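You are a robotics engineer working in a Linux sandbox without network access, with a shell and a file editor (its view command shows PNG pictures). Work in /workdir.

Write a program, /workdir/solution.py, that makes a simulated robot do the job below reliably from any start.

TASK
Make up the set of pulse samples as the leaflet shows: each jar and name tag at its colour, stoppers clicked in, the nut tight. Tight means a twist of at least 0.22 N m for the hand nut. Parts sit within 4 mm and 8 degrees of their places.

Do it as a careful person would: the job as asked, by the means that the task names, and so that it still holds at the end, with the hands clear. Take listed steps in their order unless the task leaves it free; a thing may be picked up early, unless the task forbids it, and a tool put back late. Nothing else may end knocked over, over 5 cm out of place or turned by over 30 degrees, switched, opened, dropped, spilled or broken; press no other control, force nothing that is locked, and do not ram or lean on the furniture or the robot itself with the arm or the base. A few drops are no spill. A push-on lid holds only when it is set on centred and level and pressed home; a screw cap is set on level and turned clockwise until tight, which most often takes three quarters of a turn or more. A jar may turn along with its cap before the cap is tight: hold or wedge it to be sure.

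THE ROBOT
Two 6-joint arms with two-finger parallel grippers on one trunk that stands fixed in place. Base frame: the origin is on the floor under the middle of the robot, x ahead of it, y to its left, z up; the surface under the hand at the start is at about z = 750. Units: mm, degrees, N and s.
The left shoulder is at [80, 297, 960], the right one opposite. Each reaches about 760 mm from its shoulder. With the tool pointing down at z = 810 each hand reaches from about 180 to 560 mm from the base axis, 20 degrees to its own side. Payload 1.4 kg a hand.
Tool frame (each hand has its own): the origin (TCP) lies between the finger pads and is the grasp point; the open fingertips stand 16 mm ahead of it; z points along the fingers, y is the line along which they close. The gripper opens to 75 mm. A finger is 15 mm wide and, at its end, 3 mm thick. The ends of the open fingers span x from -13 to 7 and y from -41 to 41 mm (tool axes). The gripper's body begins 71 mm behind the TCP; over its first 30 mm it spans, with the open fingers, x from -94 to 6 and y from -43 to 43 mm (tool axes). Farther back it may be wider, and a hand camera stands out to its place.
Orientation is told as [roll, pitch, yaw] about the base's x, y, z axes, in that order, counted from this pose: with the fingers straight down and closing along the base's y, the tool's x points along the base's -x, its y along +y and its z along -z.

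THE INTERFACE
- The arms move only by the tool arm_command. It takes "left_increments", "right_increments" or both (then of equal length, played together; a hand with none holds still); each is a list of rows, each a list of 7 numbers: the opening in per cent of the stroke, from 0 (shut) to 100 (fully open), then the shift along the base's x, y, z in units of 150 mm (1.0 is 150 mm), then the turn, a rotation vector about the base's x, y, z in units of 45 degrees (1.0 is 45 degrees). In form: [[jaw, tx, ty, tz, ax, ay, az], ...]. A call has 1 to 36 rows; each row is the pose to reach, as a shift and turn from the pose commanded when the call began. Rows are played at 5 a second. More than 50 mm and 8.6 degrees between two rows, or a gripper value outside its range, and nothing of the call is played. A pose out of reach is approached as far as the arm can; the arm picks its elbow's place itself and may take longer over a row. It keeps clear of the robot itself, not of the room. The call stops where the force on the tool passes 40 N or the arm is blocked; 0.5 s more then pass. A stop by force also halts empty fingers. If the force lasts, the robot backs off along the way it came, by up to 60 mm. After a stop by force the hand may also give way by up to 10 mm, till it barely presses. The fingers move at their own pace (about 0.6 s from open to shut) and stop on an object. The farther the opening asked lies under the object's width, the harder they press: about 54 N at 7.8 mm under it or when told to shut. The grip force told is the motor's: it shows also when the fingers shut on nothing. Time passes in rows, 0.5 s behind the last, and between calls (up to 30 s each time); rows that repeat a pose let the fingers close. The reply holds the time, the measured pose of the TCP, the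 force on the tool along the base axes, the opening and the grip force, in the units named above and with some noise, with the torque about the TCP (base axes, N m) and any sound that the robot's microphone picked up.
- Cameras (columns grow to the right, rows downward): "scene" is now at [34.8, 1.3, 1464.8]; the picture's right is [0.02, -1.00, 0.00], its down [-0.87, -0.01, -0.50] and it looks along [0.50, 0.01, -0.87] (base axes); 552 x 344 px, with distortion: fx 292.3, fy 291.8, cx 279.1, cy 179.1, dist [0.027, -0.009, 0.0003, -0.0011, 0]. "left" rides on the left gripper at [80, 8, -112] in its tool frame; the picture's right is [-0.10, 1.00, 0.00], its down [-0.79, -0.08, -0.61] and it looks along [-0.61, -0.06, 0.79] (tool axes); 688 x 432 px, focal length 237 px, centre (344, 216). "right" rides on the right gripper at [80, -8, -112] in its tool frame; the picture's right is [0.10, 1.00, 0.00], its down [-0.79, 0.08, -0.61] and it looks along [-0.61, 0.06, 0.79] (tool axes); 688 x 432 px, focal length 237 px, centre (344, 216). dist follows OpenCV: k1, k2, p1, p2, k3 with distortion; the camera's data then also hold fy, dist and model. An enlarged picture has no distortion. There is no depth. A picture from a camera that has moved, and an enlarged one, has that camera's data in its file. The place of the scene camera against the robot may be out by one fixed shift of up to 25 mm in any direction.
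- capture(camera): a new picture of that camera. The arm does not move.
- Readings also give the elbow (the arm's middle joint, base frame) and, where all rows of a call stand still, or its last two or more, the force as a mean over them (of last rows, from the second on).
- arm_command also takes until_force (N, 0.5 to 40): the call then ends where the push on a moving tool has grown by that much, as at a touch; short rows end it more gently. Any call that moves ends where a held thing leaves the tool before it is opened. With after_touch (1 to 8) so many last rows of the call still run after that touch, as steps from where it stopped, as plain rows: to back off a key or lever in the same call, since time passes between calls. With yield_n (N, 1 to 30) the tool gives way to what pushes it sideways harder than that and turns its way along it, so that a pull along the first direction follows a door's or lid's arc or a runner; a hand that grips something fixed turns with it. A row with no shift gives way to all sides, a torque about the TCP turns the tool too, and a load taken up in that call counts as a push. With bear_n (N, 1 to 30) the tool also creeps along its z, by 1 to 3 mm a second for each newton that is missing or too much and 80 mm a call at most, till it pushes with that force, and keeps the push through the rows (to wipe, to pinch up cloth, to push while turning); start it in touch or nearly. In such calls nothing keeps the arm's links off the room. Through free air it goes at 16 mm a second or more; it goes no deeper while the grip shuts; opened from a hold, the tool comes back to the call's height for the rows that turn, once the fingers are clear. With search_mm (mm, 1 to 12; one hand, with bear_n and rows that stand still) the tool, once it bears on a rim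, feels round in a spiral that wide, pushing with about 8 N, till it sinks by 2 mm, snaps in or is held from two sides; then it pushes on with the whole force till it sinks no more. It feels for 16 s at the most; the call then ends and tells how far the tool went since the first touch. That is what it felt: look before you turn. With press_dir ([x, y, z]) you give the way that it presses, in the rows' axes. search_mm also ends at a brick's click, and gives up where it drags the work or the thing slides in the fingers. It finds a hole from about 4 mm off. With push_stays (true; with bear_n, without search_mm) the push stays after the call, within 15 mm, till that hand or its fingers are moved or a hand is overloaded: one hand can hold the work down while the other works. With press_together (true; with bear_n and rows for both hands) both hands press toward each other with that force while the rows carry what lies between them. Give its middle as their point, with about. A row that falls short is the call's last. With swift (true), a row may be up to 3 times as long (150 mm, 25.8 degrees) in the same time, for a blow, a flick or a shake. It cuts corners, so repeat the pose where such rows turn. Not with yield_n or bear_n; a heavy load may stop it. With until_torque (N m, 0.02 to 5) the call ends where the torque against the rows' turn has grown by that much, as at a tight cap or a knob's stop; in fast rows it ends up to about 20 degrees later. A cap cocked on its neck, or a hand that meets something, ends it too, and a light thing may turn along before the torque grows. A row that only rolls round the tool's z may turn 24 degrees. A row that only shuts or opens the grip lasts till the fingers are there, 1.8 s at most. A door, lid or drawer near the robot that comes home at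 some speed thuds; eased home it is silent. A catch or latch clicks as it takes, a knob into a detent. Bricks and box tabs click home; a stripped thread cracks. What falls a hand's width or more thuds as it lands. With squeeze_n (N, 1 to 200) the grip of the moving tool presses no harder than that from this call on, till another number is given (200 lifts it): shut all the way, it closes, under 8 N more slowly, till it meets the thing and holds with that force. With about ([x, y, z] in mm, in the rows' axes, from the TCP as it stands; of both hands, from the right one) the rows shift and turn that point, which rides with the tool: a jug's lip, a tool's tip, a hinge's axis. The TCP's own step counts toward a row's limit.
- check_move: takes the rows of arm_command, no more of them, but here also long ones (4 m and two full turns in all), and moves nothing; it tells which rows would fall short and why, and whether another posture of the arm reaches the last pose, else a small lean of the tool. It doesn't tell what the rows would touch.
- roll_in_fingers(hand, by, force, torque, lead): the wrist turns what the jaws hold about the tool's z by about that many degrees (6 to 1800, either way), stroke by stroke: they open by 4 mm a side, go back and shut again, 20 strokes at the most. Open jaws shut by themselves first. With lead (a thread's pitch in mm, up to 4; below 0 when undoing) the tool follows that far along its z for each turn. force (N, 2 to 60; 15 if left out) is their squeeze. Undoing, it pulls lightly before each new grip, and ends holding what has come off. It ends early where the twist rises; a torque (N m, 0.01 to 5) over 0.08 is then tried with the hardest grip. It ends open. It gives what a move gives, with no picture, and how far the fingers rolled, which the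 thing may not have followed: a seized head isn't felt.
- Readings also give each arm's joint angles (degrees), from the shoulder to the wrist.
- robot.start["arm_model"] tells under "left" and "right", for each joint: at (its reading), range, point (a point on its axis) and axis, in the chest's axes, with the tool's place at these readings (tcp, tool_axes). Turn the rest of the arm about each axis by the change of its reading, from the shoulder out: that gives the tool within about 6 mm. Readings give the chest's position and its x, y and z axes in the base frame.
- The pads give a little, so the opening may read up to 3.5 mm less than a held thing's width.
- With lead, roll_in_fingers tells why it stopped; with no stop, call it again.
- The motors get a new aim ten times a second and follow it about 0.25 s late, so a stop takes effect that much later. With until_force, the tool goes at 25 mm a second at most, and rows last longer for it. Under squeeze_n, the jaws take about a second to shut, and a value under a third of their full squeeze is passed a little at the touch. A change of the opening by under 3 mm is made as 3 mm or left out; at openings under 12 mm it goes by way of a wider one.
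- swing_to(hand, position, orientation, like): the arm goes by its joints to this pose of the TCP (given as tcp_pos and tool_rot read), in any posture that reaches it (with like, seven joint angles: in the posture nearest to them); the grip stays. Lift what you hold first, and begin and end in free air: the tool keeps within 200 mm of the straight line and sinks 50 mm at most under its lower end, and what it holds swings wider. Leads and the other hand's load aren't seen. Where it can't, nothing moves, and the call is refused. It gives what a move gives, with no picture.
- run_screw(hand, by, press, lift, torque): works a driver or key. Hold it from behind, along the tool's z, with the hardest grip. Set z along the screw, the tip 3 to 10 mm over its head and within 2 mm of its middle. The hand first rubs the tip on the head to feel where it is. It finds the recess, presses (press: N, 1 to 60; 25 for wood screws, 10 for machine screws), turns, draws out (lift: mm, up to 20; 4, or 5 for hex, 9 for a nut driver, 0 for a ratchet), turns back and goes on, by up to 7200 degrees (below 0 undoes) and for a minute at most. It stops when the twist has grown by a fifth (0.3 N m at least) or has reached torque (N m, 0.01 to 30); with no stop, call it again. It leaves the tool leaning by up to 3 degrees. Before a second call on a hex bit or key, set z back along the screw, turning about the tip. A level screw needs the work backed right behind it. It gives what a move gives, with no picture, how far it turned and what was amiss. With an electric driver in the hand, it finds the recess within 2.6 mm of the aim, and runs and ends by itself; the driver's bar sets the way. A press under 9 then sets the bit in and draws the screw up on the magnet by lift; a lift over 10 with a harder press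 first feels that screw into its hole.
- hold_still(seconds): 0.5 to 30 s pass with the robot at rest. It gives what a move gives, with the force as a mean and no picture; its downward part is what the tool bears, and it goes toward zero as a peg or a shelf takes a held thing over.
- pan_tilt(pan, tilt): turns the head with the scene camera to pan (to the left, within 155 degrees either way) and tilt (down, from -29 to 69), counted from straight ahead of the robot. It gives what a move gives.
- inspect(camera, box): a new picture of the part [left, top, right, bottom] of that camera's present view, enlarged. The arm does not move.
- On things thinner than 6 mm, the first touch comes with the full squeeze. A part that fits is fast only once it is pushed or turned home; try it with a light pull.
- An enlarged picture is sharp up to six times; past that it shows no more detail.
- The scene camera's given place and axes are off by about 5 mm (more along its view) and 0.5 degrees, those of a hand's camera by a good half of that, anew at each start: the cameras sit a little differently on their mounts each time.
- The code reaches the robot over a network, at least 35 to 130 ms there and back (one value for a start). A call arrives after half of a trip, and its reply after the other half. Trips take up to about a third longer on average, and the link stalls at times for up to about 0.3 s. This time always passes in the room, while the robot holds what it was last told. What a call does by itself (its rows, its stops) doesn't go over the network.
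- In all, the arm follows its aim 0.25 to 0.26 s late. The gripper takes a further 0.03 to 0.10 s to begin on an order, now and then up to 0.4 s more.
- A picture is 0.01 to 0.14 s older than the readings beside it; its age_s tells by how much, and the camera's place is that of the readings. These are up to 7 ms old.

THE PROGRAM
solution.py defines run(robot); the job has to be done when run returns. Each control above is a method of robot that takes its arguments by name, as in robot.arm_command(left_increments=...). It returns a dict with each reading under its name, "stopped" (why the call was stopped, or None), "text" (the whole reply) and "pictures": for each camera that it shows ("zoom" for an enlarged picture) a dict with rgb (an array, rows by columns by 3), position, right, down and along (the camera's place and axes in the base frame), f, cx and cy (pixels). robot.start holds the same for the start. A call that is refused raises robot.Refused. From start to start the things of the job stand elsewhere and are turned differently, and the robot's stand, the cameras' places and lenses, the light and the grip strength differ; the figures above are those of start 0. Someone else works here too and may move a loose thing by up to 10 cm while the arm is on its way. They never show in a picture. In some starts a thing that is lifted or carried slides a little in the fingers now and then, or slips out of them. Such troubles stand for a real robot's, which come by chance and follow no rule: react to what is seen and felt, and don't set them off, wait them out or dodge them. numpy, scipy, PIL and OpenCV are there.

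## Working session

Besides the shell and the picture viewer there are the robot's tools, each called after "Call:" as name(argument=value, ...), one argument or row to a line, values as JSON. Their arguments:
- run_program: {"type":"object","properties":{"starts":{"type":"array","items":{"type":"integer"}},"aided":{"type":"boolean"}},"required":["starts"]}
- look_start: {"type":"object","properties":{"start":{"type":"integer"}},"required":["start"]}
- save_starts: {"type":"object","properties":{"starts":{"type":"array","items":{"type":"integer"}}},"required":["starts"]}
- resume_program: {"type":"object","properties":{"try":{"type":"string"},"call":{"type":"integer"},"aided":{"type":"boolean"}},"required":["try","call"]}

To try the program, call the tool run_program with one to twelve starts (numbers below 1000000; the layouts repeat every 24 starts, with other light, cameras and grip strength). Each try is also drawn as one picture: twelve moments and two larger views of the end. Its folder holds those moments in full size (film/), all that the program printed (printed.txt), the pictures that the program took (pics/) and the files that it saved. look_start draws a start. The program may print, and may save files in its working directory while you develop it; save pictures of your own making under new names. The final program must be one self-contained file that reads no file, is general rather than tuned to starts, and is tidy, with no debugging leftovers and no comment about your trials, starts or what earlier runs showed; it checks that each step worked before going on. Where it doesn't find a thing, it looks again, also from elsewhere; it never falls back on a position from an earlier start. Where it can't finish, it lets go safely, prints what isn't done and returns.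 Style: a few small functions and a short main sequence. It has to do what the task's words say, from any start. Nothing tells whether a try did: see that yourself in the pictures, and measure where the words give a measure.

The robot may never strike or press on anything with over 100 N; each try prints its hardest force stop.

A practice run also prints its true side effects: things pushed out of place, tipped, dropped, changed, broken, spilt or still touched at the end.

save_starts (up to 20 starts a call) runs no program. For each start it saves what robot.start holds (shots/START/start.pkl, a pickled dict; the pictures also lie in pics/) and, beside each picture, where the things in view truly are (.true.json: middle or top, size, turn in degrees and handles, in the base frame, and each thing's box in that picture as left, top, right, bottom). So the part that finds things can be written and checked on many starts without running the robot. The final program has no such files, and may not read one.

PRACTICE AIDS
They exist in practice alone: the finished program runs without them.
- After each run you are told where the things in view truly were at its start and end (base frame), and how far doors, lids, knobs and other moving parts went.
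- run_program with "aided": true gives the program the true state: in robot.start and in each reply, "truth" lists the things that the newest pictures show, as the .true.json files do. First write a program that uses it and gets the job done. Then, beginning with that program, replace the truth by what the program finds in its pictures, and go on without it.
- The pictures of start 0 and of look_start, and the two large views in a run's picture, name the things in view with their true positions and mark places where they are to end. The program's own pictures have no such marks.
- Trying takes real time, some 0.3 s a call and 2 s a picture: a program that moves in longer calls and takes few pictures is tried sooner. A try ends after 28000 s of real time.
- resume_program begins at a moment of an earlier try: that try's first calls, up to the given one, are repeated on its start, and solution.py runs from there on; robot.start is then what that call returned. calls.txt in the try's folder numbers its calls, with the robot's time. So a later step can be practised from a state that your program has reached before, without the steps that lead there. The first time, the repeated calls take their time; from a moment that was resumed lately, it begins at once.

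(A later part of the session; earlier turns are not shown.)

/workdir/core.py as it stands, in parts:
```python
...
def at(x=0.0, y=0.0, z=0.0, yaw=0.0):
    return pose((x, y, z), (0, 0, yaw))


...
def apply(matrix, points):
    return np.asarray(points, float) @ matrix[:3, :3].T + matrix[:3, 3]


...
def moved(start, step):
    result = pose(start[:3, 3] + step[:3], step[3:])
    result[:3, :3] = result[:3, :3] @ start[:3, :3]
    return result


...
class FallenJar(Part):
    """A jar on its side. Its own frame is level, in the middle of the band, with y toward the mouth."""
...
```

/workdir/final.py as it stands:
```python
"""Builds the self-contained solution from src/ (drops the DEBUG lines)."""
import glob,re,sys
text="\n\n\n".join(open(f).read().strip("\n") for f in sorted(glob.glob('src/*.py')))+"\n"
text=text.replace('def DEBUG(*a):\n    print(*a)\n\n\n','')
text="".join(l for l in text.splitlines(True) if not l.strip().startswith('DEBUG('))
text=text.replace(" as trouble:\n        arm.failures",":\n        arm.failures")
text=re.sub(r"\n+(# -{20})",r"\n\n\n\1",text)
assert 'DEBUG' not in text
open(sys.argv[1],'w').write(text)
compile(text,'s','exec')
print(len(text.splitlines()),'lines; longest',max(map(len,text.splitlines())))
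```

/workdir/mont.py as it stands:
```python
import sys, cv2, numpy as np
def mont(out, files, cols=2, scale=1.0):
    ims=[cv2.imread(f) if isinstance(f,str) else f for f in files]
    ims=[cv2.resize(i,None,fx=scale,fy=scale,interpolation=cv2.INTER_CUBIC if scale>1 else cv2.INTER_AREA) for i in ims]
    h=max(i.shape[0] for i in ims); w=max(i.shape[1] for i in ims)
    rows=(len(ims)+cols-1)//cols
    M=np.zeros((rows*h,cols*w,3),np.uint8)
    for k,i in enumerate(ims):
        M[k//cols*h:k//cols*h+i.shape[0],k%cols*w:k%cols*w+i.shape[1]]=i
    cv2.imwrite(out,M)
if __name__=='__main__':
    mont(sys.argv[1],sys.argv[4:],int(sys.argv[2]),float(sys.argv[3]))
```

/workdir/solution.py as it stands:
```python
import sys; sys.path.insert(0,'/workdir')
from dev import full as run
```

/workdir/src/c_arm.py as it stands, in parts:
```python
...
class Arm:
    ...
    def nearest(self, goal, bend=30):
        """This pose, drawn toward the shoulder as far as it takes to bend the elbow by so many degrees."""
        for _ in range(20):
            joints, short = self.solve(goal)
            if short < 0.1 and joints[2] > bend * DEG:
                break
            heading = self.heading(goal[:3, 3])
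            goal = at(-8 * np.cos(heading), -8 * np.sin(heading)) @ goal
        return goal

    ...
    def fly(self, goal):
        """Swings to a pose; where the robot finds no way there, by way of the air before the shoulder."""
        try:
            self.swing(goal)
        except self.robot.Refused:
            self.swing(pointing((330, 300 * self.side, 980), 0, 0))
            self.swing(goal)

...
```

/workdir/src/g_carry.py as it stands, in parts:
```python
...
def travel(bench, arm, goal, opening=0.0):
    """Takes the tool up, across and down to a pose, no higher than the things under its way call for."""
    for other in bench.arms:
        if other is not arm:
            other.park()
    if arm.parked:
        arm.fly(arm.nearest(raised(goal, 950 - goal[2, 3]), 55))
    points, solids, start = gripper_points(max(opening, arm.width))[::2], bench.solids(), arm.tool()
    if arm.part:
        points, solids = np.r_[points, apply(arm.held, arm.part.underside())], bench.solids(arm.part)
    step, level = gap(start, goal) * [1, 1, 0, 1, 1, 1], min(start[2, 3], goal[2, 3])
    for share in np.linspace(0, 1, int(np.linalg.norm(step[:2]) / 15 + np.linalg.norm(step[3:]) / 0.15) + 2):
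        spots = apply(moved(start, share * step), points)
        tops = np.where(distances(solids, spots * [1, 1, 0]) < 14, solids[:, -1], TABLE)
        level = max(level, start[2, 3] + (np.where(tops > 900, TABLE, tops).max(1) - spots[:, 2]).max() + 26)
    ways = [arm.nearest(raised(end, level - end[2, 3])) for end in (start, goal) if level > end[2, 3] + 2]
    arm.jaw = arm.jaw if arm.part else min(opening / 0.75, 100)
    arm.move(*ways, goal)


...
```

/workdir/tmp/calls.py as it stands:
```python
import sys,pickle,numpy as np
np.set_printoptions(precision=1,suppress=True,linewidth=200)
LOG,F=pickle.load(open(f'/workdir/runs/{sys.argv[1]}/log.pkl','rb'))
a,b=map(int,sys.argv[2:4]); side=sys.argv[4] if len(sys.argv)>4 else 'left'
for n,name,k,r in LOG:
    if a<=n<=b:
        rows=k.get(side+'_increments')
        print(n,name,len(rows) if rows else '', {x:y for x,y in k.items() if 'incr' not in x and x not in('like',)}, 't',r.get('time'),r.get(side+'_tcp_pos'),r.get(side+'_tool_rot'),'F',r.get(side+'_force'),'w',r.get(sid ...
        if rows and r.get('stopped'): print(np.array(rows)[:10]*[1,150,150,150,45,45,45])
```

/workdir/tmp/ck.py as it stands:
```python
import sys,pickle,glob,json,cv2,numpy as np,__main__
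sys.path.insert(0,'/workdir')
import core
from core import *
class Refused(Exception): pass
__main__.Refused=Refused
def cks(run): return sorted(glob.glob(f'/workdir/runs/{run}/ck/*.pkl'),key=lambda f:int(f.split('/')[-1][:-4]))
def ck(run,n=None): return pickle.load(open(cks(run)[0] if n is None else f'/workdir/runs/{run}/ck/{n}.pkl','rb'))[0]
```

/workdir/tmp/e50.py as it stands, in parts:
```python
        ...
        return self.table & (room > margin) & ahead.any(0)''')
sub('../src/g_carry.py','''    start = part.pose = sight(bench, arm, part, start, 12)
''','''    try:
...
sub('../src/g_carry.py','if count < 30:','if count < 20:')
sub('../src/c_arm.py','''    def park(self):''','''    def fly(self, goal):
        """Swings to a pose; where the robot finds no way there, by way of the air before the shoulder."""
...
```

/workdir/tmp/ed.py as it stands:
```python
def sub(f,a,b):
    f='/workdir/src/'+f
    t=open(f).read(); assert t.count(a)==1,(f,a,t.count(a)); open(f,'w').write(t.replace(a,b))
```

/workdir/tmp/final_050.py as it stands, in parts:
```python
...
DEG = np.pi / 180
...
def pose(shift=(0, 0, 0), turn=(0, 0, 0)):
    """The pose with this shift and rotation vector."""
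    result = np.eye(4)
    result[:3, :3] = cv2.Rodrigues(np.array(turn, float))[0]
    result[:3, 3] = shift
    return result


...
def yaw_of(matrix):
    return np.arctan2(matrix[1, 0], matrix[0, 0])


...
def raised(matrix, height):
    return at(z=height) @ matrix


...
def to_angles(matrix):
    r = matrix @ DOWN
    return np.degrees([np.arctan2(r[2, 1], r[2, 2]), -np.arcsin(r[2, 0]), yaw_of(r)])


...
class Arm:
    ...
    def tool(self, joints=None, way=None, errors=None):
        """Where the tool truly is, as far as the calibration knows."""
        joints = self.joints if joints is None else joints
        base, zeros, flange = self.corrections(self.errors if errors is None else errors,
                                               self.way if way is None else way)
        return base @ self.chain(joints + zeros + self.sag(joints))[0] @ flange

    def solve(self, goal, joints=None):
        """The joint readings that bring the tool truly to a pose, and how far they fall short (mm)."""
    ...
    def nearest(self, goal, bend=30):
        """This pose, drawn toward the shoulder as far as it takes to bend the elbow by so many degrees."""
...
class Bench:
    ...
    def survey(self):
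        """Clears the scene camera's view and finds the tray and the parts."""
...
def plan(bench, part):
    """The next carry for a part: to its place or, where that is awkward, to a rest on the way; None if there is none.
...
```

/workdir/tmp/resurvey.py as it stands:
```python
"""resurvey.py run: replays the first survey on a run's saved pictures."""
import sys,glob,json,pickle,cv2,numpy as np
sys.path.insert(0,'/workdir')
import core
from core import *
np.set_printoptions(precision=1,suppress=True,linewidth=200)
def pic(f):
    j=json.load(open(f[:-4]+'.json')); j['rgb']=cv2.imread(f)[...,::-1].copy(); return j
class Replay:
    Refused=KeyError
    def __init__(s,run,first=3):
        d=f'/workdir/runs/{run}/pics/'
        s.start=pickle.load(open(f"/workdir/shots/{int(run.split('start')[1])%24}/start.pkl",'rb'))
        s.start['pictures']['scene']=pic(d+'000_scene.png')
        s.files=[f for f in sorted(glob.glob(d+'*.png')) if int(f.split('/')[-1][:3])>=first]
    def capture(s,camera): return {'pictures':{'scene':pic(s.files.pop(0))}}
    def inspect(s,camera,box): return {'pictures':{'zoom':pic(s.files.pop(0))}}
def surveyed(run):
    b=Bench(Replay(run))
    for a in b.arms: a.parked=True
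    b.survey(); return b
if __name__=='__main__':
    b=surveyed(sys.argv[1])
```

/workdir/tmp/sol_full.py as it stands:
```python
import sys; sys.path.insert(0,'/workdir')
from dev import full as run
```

```bash
cd /workdir; grep -n "SETBACK" -B12 -A50 runs/051_start243/log.txt | cut -c1-160 | grep -v "trim\|search .*tag\|search stop" | head -70; python3 - <<'E'
import sys; sys.path.insert(0,'/workdir')
import cv2,numpy as np
from mont import mont
d='runs/050_start243/pics/'
ims=[cv2.resize(cv2.imread(d+f+'.png'),(460,288)) for f in '160_zoom 162_zoom 174_zoom 175_zoom 227_zoom 229_zoom 240_zoom 241_zoom 249_zoom'.split()]
cv2.imwrite('tmp/a.png',np.vstack([np.hstack(ims[i:i+3]) for i in range(0,9,3)]))
E
sed -n 125,145p runs/050_start243/calls.txt | tr '\n' ' '
```

```text
37-   search yellow jar 0.64 [611.09 436.99 750.  ]
38-   search black jar 0.55 [500.93 411.19 750.  ]
39-   search white jar 0.48 [388.24 408.14 750.  ]
40-   search hand nut 0.85 [575.89 273.38 750.  ]
41-CHECKPOINT 62 t=None
42-red jar left tilt 15 [294.54 248.99 750.  ] -> [457.23 141.09 757.51]
43-   [65] see red jar: 0.94 d[-0.83  0.32  1.1 ] r[-0.05  0.02  0.  ]
45-   [67] see red jar: 0.91 d[-0.14 -0.23 -0.54] r[-0.02  0.06  0.  ]
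46-   at grip [-1.46  0.09 -0.3 ]
47-   [70] arm_command stopped=stopped in row 6 (left hand): the held thing left the tool; the commanded pose is now the measured one []
48-FAILED a move of the left arm fell short: stopped in row 6 (left hand): the held thing left the tool; the commanded pose is now the measured one
49:SETBACK a move of the left arm fell short: stopped in row 6 (left hand): the held thing left the tool; the commanded pose is now the measured one
50-   search keeper bar 0.73 [648.91  19.24 763.99]
63-   search green jar 0.62 [477.6  337.26 750.  ]
64-   search orange jar 0.63 [299.81 417.32 750.  ]
65-   search red jar 0.61 [310.72 254.68 750.  ]
66-   search yellow jar 0.64 [611.1  437.08 750.  ]
67-   search black jar 0.54 [501.35 411.11 750.  ]
68-   search white jar 0.48 [388.13 408.12 750.  ]
69-   search hand nut 0.84 [575.93 273.32 750.  ]
70-red jar left tilt 15 [310.72 254.68 750.  ] -> [457.23 141.06 757.52]
71-   [87] see red jar: 0.94 d[-1.55  0.49  1.09] r[0.07 0.06 0.  ]
74-   [90] see red jar: 0.93 d[ 0.3   0.44 -0.2 ] r[-0.06 -0.01  0.  ]
75-   at grip [2.06 0.42 1.29]
76-   [94] held red jar: 0.94 d[-0.13 -0.23  0.29] r[-0.32 -0.01 -0.  ]
77-   tray [-0.18 -0.37 -0.06  0.07  0.05 -0.11] 280
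78-   hover error [-0.48 -1.41 -1.77] [ 0.43  0.41 -0.08]
82-   sunk [-1.34  1.52 -3.18] [-0.01 -0.97]
83-   lowered [-0.26  0.23  0.5 ]
84-   [101] see red jar: 0.90 d[0.27 0.91 2.23] r[-0.   -0.03  0.  ]
85-   rests [0.4  0.51 2.3 ]
86-CHECKPOINT 101 t=None
87-orange jar left tilt 15 [299.81 417.32 750.  ] -> [298.   0. 750.]
88-   [103] see orange jar: 0.94 d[-1.13  0.98  1.48] r[ 0.17 -0.04  0.  ]
90-   [105] see orange jar: 0.87 d[-0.17  0.4  -0.9 ] r[ 0.16  0.02 -0.  ]
91-   at grip [-0.55  0.1   2.33]
92-   [109] held orange jar: 0.84 d[ 0.13 -0.06  0.91] r[-0.17 -0.01  0.  ]
93-   hover error [ 0.62 -2.14 -0.7 ] [-0.26 -0.22 -0.23]
94-   lowered [0.01 1.01 0.39]
95-   [113] see orange jar: 0.90 d[-0.79  2.94  2.03] r[-0.03 -0.08  0.  ]
96-   rests [1.81 2.45 2.03]
97-orange jar right tilt 15 [299.81   2.45 752.03] -> [ 456.65 -156.94  757.52]
98-   [118] see orange jar: 0.89 d[-2.12  0.36 -1.33] r[ 0.08  0.05 -0.  ]
125 243.2 s arm_command 126 245.4 s arm_command 127 249.0 s arm_command 128 250.4 s arm_command 129 252.4 s arm_command 130 252.5 s inspect 131 260.6 s arm_command 132 262.8 s arm_command 133 262.9 s inspect 134 265.6 s arm_command 135 265.6 s inspect 136 267.1 s arm_command 137 268.6 s arm_command 138 270.8 s arm_command 139 271.6 s swing_to 140 273.0 s arm_command 141 275.0 s arm_command 142 276.8 s swing_to 143 276.9 s capture 144 277.0 s inspect 145 277.2 s capture 
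```

View /workdir/tmp/a.png

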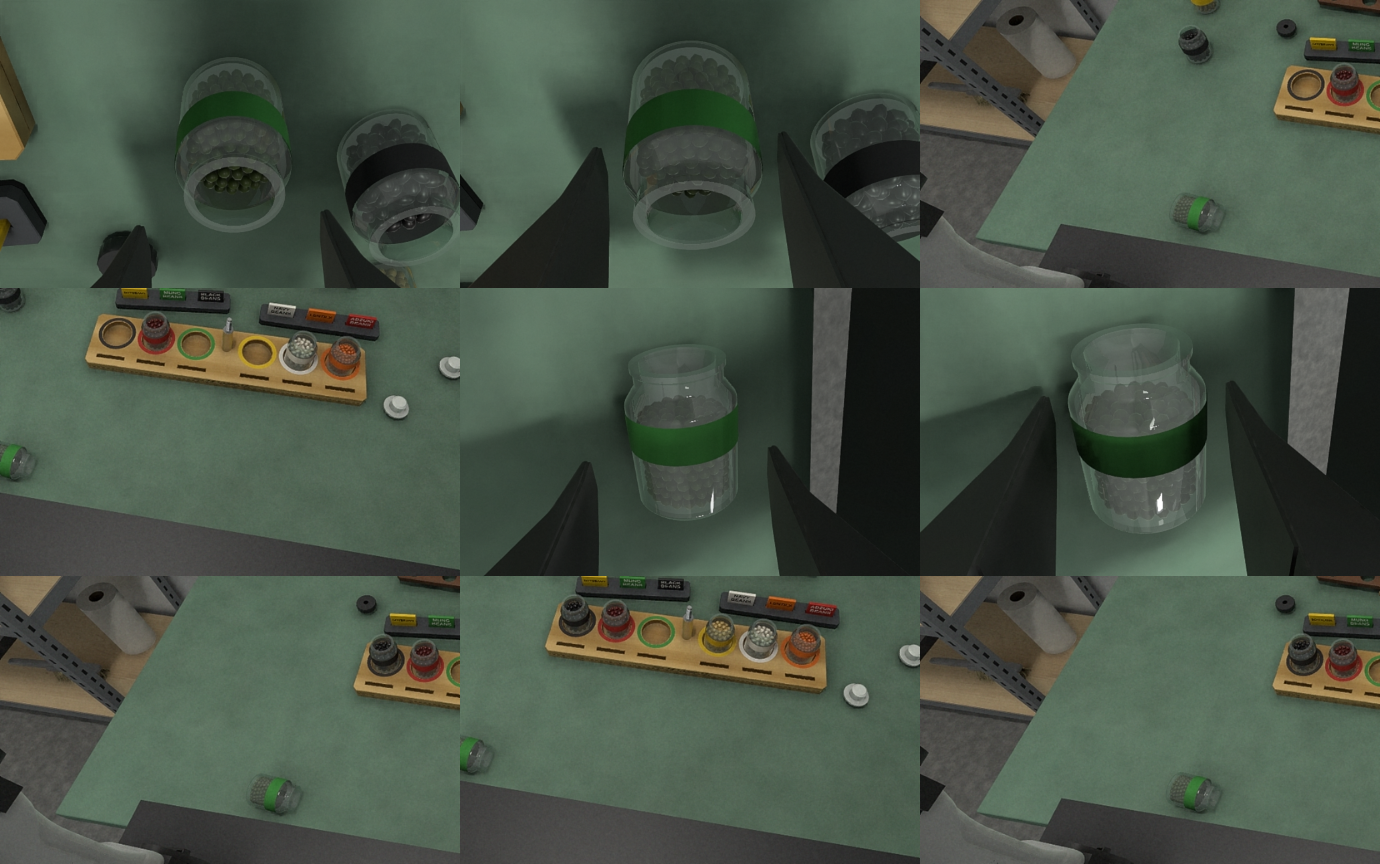

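```bash
cd /workdir; cp tmp/final_050.py solution.py; cat > tmp/r243.py <<'E'
import sys; sys.path.insert(0,'/workdir'); sys.path.insert(0,'/workdir/tmp')
from resurvey import *
from ck import ck
import time
core.DEBUG=lambda *a: print(*a) if 'green jar' in str(a) else None
run='050_start243'
b=surveyed(run)
c=ck('051_start243'); b.arms=c.arms
for a in b.arms: a.parked=True
for j in b.jars:
    j.handled=True; j.done=j.colour!='green'
for first in (237,246,261,276):
    b.head.robot=Replay(run,first); b.survey()
    g=b.jars[2]; t=time.time(); way=plan(b,g.fallen)
    print('fallen',g.fallen.pose[:3,3],yaw_of(g.fallen.pose)/DEG,time.time()-t)
    if way:
        arm,grip,start,goal=way; tool=start@grip
        print(arm.name,tool[:3,3],to_angles(tool),arm.solve(tool)[0]/DEG,'->',goal[:3,3])
        up=arm.nearest(raised(tool,950-tool[2,3]),55); print(up[:3,3],arm.solve(up)[0]/DEG,arm.solve(up)[1])
print(b.arms[0].limits/DEG)
E
python3 tmp/r243.py
```

```text
   search stopper of the green jar 0.93 [ 398.1 -243.5  750. ]
   search green jar 0.63 [477.  336.9 750. ]
   search stopper of the green jar 0.92 [ 398.1 -243.5  750. ]
   search green jar 0.18 [211.8 297.8 750. ]
   search fallen green jar 0.84 (array([214. , 301.6, 772.5]), np.float64(175.9351458618361))
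fallen [214.  301.6 772.5] 175.9351458618361 5.318378925323486
   search stopper of the green jar 0.92 [ 400.3 -427.2  750. ]
   search green jar 0.18 [212.  297.9 750. ]
   search fallen green jar 0.85 (array([215.3, 301.5, 772.5]), np.float64(173.79763664695457))
fallen [215.3 301.5 772.5] 173.79763664695457 8.102664232254028
left [218.9 303.7 779.6] [-20.6 -14.1 -91. ] [ -0.6  14.6 142.4  42.4  77.3 -97.4] -> [350.  348.  772.5]
[ 59. 300. 950.] [170.  -81.7 129.3  85.  115.1  97. ] 94.9012915957536
   search stopper of the green jar 0.93 [ 400.3 -427.2  750. ]
   search green jar 0.17 [211.6 297.9 750. ]
   search fallen green jar 0.85 (array([215. , 301.5, 772.5]), np.float64(174.4961595258751))
fallen [215.  301.5 772.5] 174.4961595258751 8.026772022247314
left [220.  301.  781.8] [-30.    0.  -95.5] [ 11.4  24.3 134.5  48.9  86.9 -85.8] -> [350.  348.  772.5]
[ 60. 300. 950.] [ 33.1 -34.5 139.6  85.   76.4 -66.6] 51.04838181502808
   search stopper of the green jar 0.92 [ 400.3 -427.2  750. ]
   search green jar 0.18 [212.1 298.  750. ]
   search fallen green jar 0.84 (array([215.2, 301.5, 772.5]), np.float64(174.05204673813859))
fallen [215.2 301.5 772.5] 174.05204673813859 7.990090608596802
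left [218.8 303.7 779.6] [-20.6 -14.1 -90.7] [ -0.7  14.6 142.4  42.4  77.2 -97.2] -> [350.  348.  772.5]
[ 58.8 300.  950. ] [170.  -81.7 129.4  85.  115.   97.1] 94.39992102970798
[[-145.  170.]
 [ -85.  115.]
 [   5.  172.]
 [ -85.   85.]
 [   5.  175.]
 [-115.  115.]]
```

```bash
cd /workdir; python3 tmp/calls.py 051_start243 67 74 | cut -c1-260; grep -l "held thing left" runs/*/log.txt; for r in $(grep -l "held thing left" runs/*/log.txt); do echo $r; grep "held thing left" -B4 $r | grep -v "FAILED\|SETBACK\|trim\|descend" | cut -c1-150; done
```

```text
67 inspect  {'camera': 'left', 'box': [222, 118, 468, 272]} t None None None F None w None g None  
68 arm_command 4 {} t 108.0 [293.5, 253.1, 798.8] [1.3, -16.5, -43.4] F [0.7, 1.1, 0.0] w 44.4 g 56.8  
69 arm_command 5 {} t 109.6 [296.5, 253.6, 821.9] [1.8, -17.1, -43.3] F [0.3, -1.1, -4.3] w 44.4 g 57.6  
70 arm_command 21 {} t 111.8 [313.0, 243.7, 845.9] [1.8, -17.3, -41.7] F [0.4, -0.7, -0.1] w 0.0 g 40.9  stopped in row 6 (left hand): the held thing left the tool; 
[[  0.    2.3  -0.   12.9  -0.2  -0.7   0.1]
 [  0.    1.9   0.8  24.4  -0.2  -0.7   0.1]
 [  0.    1.9   0.8  24.4  -0.2  -0.7   0.1]
 [  0.    1.9   0.8  24.4  -0.2  -0.7   0.1]
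 [  0.   12.6  -8.3  15.5   0.3   0.3   1.8]
 [  0.   26.4 -18.5  15.4   0.1   0.2   3.5]
 [  0.   43.4 -31.   15.4  -0.2   0.2   5.7]
 [  0.   57.  -43.2  14.6  -0.1   1.4   8.1]
 [  0.   77.4 -57.9  14.7  -0.4   1.4  10.7]
 [  0.   97.9 -72.6  14.8  -0.7   1.3  13.3]]
71 swing_to  {'hand': 'left', 'position': [312.9996641166666, 243.7000789101316, 845.8999749353181], 'orientation': [1.8074674270989501, -17.329559786662546, -41.683611013576474]} t 112.6 [313.1, 243.9, 845.9] [1.8, -17.3, -41.7] F [1.9, 0.2, -0.5] w 0.0 g 40.
72 arm_command 4 {} t 114.0 [313.1, 243.6, 846.0] [1.8, -17.3, -41.7] F [1.3, 0.6, -0.3] w 58.8 g 0.0  
73 arm_command 8 {} t 116.2 [314.4, 244.3, 887.4] [2.2, -17.9, -41.7] F [0.6, -1.3, -4.0] w 58.8 g 0.1  
74 arm_command 2 {} t 117.2 [320.2, 243.9, 928.8] [3.1, -19.5, -41.9] F [-1.1, -0.8, -2.9] w 58.8 g 0.0  
runs/021_start3/log.txt
runs/028_start123/log.txt
runs/030_start108/log.txt
runs/031_start27/log.txt
runs/034_start179/log.txt
runs/051_start243/log.txt
runs/021_start3/log.txt
   [77] held keeper bar: 0.72 d[ 0.01 -0.05 -0.  ] r[0.03 0.   0.04]
   tray [ 0.51  0.15  0.63 -0.05 -0.   -0.13] 166
   [77] see post: 0.75 d[-0.57 -4.88  0.  ] r[0.01 0.01 0.  ]
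   hover error [-56.03  -4.22  -6.84] [-0.19  0.18 -0.05]
   [78] arm_command stopped=stopped in row 9 (left hand): the held thing left the tool; the commanded pose is now the measured one []
TROUBLE a move of the left arm fell short: stopped in row 9 (left hand): the held thing left the tool; the commanded pose is now the measured one
runs/028_start123/log.txt
   [82] see orange jar: 0.82 d[-1.09  0.89  1.97] r[ 0.11 -0.1  -0.  ]
   [84] see orange jar: 0.93 d[-0.25  0.08 -0.77] r[ 0.08 -0.07 -0.  ]
   at grip [-0.76 -1.7   0.25]
   [87] arm_command stopped=stopped in row 5 (left hand): the held thing left the tool; the commanded pose is now the measured one []
--
   [147] see green jar: 0.94 d[-0.02  2.06  1.29] r[ 0.13  0.09 -0.  ]
   [150] see green jar: 0.90 d[-0.28 -0.92 -0.88] r[-0.02  0.08 -0.  ]
   at grip [ 0.84 -0.06  3.27]
   [153] arm_command stopped=stopped in row 6 (left hand): the held thing left the tool; the commanded pose is now the measured one []
runs/030_start108/log.txt
   at grip [0.06 1.11 3.3 ]
   [481] held keeper bar: 0.34 d[ 0.75 -0.17  0.37] r[-0.12  0.01 -0.09]
   [481] held keeper bar: 0.39 d[ 2.06  5.39 -1.38] r[-2.91  4.41 -1.58]
   [482] arm_command stopped=stopped in row 10 (right hand): the held thing left the tool; the commanded pose is now the measured one []
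runs/031_start27/log.txt
   [70] see keeper bar: 0.92 d[-1.09  2.27 -0.16] r[-0.01  0.1   0.18]
   at grip [-1.02 -0.02  0.82]
   [73] held keeper bar: 0.94 d[0.03 0.76 1.09] r[ 0.39  0.05 -0.34]
   [74] arm_command stopped=stopped in row 5 (right hand): the held thing left the tool; the commanded pose is now the measured one []
runs/034_start179/log.txt
   above [-1.07 -0.12 -0.68]
   [84] see white jar: 0.92 d[-0.38 -0.45 -0.76] r[-0.01  0.07 -0.  ]
   at grip [1.4  0.31 2.49]
   [87] arm_command stopped=stopped in row 5 (left hand): the held thing left the tool; the commanded pose is now the measured one []
runs/051_start243/log.txt
   [65] see red jar: 0.94 d[-0.83  0.32  1.1 ] r[-0.05  0.02  0.  ]
   [67] see red jar: 0.91 d[-0.14 -0.23 -0.54] r[-0.02  0.06  0.  ]
   at grip [-1.46  0.09 -0.3 ]
   [70] arm_command stopped=stopped in row 6 (left hand): the held thing left the tool; the commanded pose is now the measured one []
```

```bash
cd /workdir/tmp; cat > e51.py <<'E'
from ed import sub
sub('c_arm.py','''        """This pose, drawn toward the shoulder as far as it takes to bend the elbow by so many degrees."""
        for _ in range(20):
            joints, short = self.solve(goal)
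            if short < 0.1 and joints[2] > bend * DEG:
                break
            heading = self.heading(goal[:3, 3])
            goal = at(-8 * np.cos(heading), -8 * np.sin(heading)) @ goal
        return goal''','''        """This pose, drawn toward the middle of the arm's range till it is in reach with the elbow bent so far."""
        ray = goal[:2, 3] - self.points[0, :2]
        step = at(*8 * np.sign(300 - np.linalg.norm(ray)) * ray / np.linalg.norm(ray))
        for _ in range(20):
            joints, short = self.solve(goal)
            if short < 0.1 and joints[2] > bend * DEG:
                break
            goal = step @ goal
        return goal''')
sub('g_carry.py','''        arm.fly(arm.nearest(raised(goal, 950 - goal[2, 3]), 55))''','''        with suppress(bench.robot.Refused):
            arm.fly(arm.nearest(raised(goal, 950 - goal[2, 3]), 55))''')
E
python3 e51.py; cd ..; ./build.sh; python3 tmp/r243.py | grep -v search
cat > tmp/cover.py <<'E'
import sys; sys.path.insert(0,'/workdir'); sys.path.insert(0,'/workdir/tmp')
from ck import *
import time
np.set_printoptions(precision=0,suppress=True,linewidth=200)
b=ck('051_start243')
for j in b.jars: j.pose=b.tray@j.home; j.done=True
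g=b.jars[2]; g.done=False; g.pose=None
def test(name,w):
    f=FallenJar(g); f.pose=w; g.fallen=f; t=time.time(); way=plan(b,f)
    s=''
    if way:
        arm,grip,start,goal=way; s=f'{arm.name} {to_angles(start@grip)} -> {goal[:3,3]} {"up" if goal[2,2]<0.5 else "lying"}'
    print(name,w[:3,3],round(yaw_of(w)/DEG),s or 'NONE',f'{time.time()-t:.0f}s',flush=True)
T=b.tray
k=int(sys.argv[1])
cases=[]
for yaw in (0,180):
    cases.append(('tray front',at(*apply(T,(-61-23,150,0))[:2],772.5,yaw*DEG)))
    cases.append(('tray front mid',at(*apply(T,(-61-23,0,0))[:2],772.5,yaw*DEG)))
    cases.append(('tray end',at(*apply(T,(-13,222+23,0))[:2],772.5,(yaw+90)*DEG)))
for yaw in range(0,360,45):
    cases.append(('near',at(225,280,772.5,yaw*DEG)))
    cases.append(('near mid',at(230,120,772.5,yaw*DEG)))
    cases.append(('far',at(660,470,772.5,yaw*DEG)))
    cases.append(('vfar',at(740,450,772.5,yaw*DEG)))
for c in cases[k::2]: test(*c)
E
python3 tmp/cover.py 0 > tmp/c0.txt & python3 tmp/cover.py 1 > tmp/c1.txt; wait; sort tmp/c0.txt tmp/c1.txt
```

```text
fallen [214.  301.6 772.5] 175.9351458618361 5.553863763809204
fallen [215.3 301.5 772.5] 173.79763664695457 8.618465662002563
left [218.9 303.7 779.6] [-20.6 -14.1 -91. ] [ -0.6  14.6 142.4  42.4  77.3 -97.4] -> [350.  348.  772.5]
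[378.9 307.5 950. ] [ -1.2  28.4  76.4  85.   77.5 -97.9] 40.027084858607225
fallen [215.  301.5 772.5] 174.4961595258751 8.861120700836182
left [220.  301.  781.8] [-30.    0.  -95.5] [ 11.4  24.3 134.5  48.9  86.9 -85.8] -> [350.  348.  772.5]
[380. 302. 950.] [  6.4  38.   63.4  85.   89.4 -90.2] 87.04038731952011
fallen [215.2 301.5 772.5] 174.05204673813859 9.48092794418335
left [218.8 303.7 779.6] [-20.6 -14.1 -90.7] [ -0.7  14.6 142.4  42.4  77.2 -97.2] -> [350.  348.  772.5]
[378.8 307.5 950. ] [ -1.2  28.4  76.5  85.   77.4 -97.7] 39.73478540062263
[[-145.  170.]
 [ -85.  115.]
 [   5.  172.]
 [ -85.   85.]
 [   5.  175.]
 [-115.  115.]]
far [660. 470. 772.] -135 left [ 23. -28. -56.] -> [350. 348. 772.] lying 8s
far [660. 470. 772.] -45 left [-23. -28.  56.] -> [350. 348. 772.] lying 7s
far [660. 470. 772.] -90 left [ 23. -28. -11.] -> [350. 348. 772.] lying 7s
far [660. 470. 772.] 0 left [-31. -13.  98.] -> [350. 348. 772.] lying 10s
far [660. 470. 772.] 135 left [-23. -28.  56.] -> [350. 348. 772.] lying 10s
far [660. 470. 772.] 180 left [ 34.  26. -74.] -> [478. 428. 787.] up 4s
far [660. 470. 772.] 45 left [-23.  28. 124.] -> [478. 428. 787.] up 3s
far [660. 470. 772.] 90 left [ 23. -28. -11.] -> [350. 348. 772.] lying 10s
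near [225. 280. 772.] -135 left [  0.  30. -45.] -> [478. 428. 787.] up 0s
near [225. 280. 772.] -45 left [ 0. 30. 45.] -> [478. 428. 787.] up 0s
near [225. 280. 772.] -90 left [ 0. 30. -0.] -> [478. 428. 787.] up 0s
near [225. 280. 772.] 0 left [20.  0. 90.] -> [350. 348. 772.] lying 9s
near [225. 280. 772.] 135 left [20. -0. 45.] -> [350. 348. 772.] lying 9s
near [225. 280. 772.] 180 left [-20.  -0. -90.] -> [350. 348. 772.] lying 8s
near [225. 280. 772.] 45 left [  0.  -0. -45.] -> [350. 348. 772.] lying 9s
near [225. 280. 772.] 90 NONE 6s
near mid [230. 120. 772.] -135 left [  0.  30. -45.] -> [478. 428. 787.] up 0s
near mid [230. 120. 772.] -45 left [ 0. 30. 45.] -> [478. 428. 787.] up 0s
near mid [230. 120. 772.] -90 left [ 0. 30. -0.] -> [478. 428. 787.] up 0s
near mid [230. 120. 772.] 0 left [ 34.  26. 106.] -> [478. 428. 787.] up 6s
near mid [230. 120. 772.] 135 left [ 0. -0. 45.] -> [350. 348. 772.] lying 7s
near mid [230. 120. 772.] 180 left [ -34.   26. -106.] -> [478. 428. 787.] up 4s
near mid [230. 120. 772.] 45 left [  0.  -0. -45.] -> [350. 348. 772.] lying 6s
near mid [230. 120. 772.] 90 left [ 0. -0.  0.] -> [350. 348. 772.] lying 9s
tray end [444. 270. 772.] -90 left [-20.  -0.  -0.] -> [350. 348. 772.] lying 7s
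tray end [444. 270. 772.] 90 left [-20.   0.  -0.] -> [350. 348. 772.] lying 9s
tray front [373. 175. 772.] 0 left [-34.  26.  74.] -> [478. 428. 787.] up 4s
tray front [373. 175. 772.] 180 left [ 34.  26. -74.] -> [478. 428. 787.] up 2s
tray front mid [373.  25. 772.] 0 left [ 20.  -0. -90.] -> [350. 348. 772.] lying 9s
tray front mid [373.  25. 772.] 180 left [ 34.  26. -74.] -> [478. 428. 787.] up 2s
vfar [740. 450. 772.] -135 NONE 7s
vfar [740. 450. 772.] -45 NONE 6s
vfar [740. 450. 772.] -90 NONE 7s
vfar [740. 450. 772.] 0 NONE 7s
vfar [740. 450. 772.] 135 NONE 7s
vfar [740. 450. 772.] 180 NONE 7s
vfar [740. 450. 772.] 45 left [-34.  26. 119.] -> [478. 428. 787.] up 7s
vfar [740. 450. 772.] 90 NONE 7s
```

```bash
cd /workdir/tmp; cat > e52.py <<'E'
from ed import sub
sub('c_arm.py','''        """This pose, drawn toward the middle of the arm's range till it is in reach with the elbow bent so far."""
        ray = goal[:2, 3] - self.points[0, :2]
        step = at(*8 * np.sign(300 - np.linalg.norm(ray)) * ray / np.linalg.norm(ray))
        for _ in range(20):
            joints, short = self.solve(goal)
            if short < 0.1 and joints[2] > bend * DEG:
                break
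            goal = step @ goal
        return goal''','''        """This pose, drawn toward the shoulder or else tilted outward, till the arm reaches it with its elbow bent."""
        ray = goal[:2, 3] - self.points[0, :2]
        x, y = ray / np.linalg.norm(ray)
        steps = [(-k * x, -k * y, 0, 0, 0, 0) for k in range(0, max(int(np.linalg.norm(ray)) - 260, 1), 8)]
        for step in np.array(steps + [(0, 0, 0, k * y, -k * x, 0) for k in np.radians(range(4, 45, 4))]):
            joints, short = self.solve(moved(goal, step))
            if short < 0.1 and joints[2] > bend * DEG:
                return moved(goal, step)
        return goal''')
E
python3 e52.py; cd ..; ./build.sh; python3 tmp/r243.py | grep -v search; cat tmp/plantest.py; cat tmp/sweeptest.py | head -50
```

```text
fallen [214.  301.6 772.5] 175.9351458618361 5.0214221477508545
fallen [215.3 301.5 772.5] 173.79763664695457 8.0870201587677
left [218.9 303.7 779.6] [-20.6 -14.1 -91. ] [ -0.6  14.6 142.4  42.4  77.3 -97.4] -> [350.  348.  772.5]
[218.9 303.7 950. ] [ -0.9 -10.6 121.3  84.9  77.4 -97.6] 0.0006432893888757008
fallen [215.  301.5 772.5] 174.4961595258751 8.401285409927368
left [220.  301.  781.8] [-30.    0.  -95.5] [ 11.4  24.3 134.5  48.9  86.9 -85.8] -> [350.  348.  772.5]
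[220. 301. 950.] [ 12.8  -8.9 121.7  83.1  88.6 -83.4] 3.147233646663156e-05
fallen [215.2 301.5 772.5] 174.05204673813859 8.340517282485962
left [218.8 303.7 779.6] [-20.6 -14.1 -90.7] [ -0.7  14.6 142.4  42.4  77.2 -97.2] -> [350.  348.  772.5]
[218.8 303.7 950. ] [ -1.  -10.6 121.3  84.9  77.3 -97.5] 0.0006177811919769738
[[-145.  170.]
 [ -85.  115.]
 [   5.  172.]
 [ -85.   85.]
 [   5.  175.]
 [-115.  115.]]
from data import *
import time
for n in map(int,sys.argv[1:]):
    b=state(n); t0=time.time(); out=[]
    L,R=b.arms
    far=lambda a,w: np.hypot(*(w[:2,3]-a.points[0,:2]))
    ps=sorted([p.pose for p in b.stoppers],key=lambda w:far(R,w))
    for p,w in zip(b.stoppers[::-1],ps): p.pose=w
    for p in sorted(b.jars,key=lambda p:far(L,p.pose))+b.stoppers[::-1]+b.tags+[b.bar,b.nut]:
        s=p.name[0] if not isinstance(p,Stopper) else 's'
        for k in range(3):
            try: arm,grip,st,goal=plan(b,p)
            except TypeError: s+='!FAIL'; p.pose=b.tray@p.home; break
            pts=gripper_points(p.width+2*p.play); sol=b.solids(p)
            cl=[]
            for w in (st,goal):
                d=distances(sol,apply(w@grip,pts)).min(0); d=np.sort(d)
                cl.append(d[int(w is goal and p is b.nut)])
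            tilt=np.degrees(np.arccos(-grip[2,2]))
            s+=f' {arm.name[0].upper()}{tilt:.0f}'+(f'({cl[0]:.0f},{cl[1]:.0f})' if min(cl)<4 else '')
            el=[min(arm.solve(w@grip)[0][2],arm.solve(raised(w@grip,30))[0][2])/DEG for w in (st,goal)]
            if min(el)<42: s+=f'[e{el[0]:.0f},{el[1]:.0f}]'
            if p is b.bar: s+=f' lean{np.degrees(np.arcsin(abs(grip[2,1]))):.0f} y{(grip@at(z=PAD))[1,3]:.0f} tab{apply(st@grip,pts)[:,2].min()-TABLE:.1f}'
            p.pose=goal
            if np.linalg.norm(gap(goal,b.tray@p.home)[:3])<1: break
        out.append(s)
    print(n,'|'.join(out),f'{time.time()-t0:.0f}s',flush=True)
from data import *
for n in map(int,sys.argv[1:]):
    b=state(n); w=b.tray@b.nut.home; g=b.nut.grip(15); out=[]
    for arm in b.arms:
        h=sweep(arm,g,w)
        e=[round(arm.solve(at(*w[:3,3],x)@g)[0][2]/DEG) for x in h]
        out.append((arm.name,len(h),e[:1],max(e,default=0),e[-1:]))
    print(n,b.tray[:2,3].round(),out)
```

```bash
cd /workdir; python3 final.py tmp/final_052.py; cp tmp/sol_full.py solution.py
```

```text
1619 lines; longest 120
```

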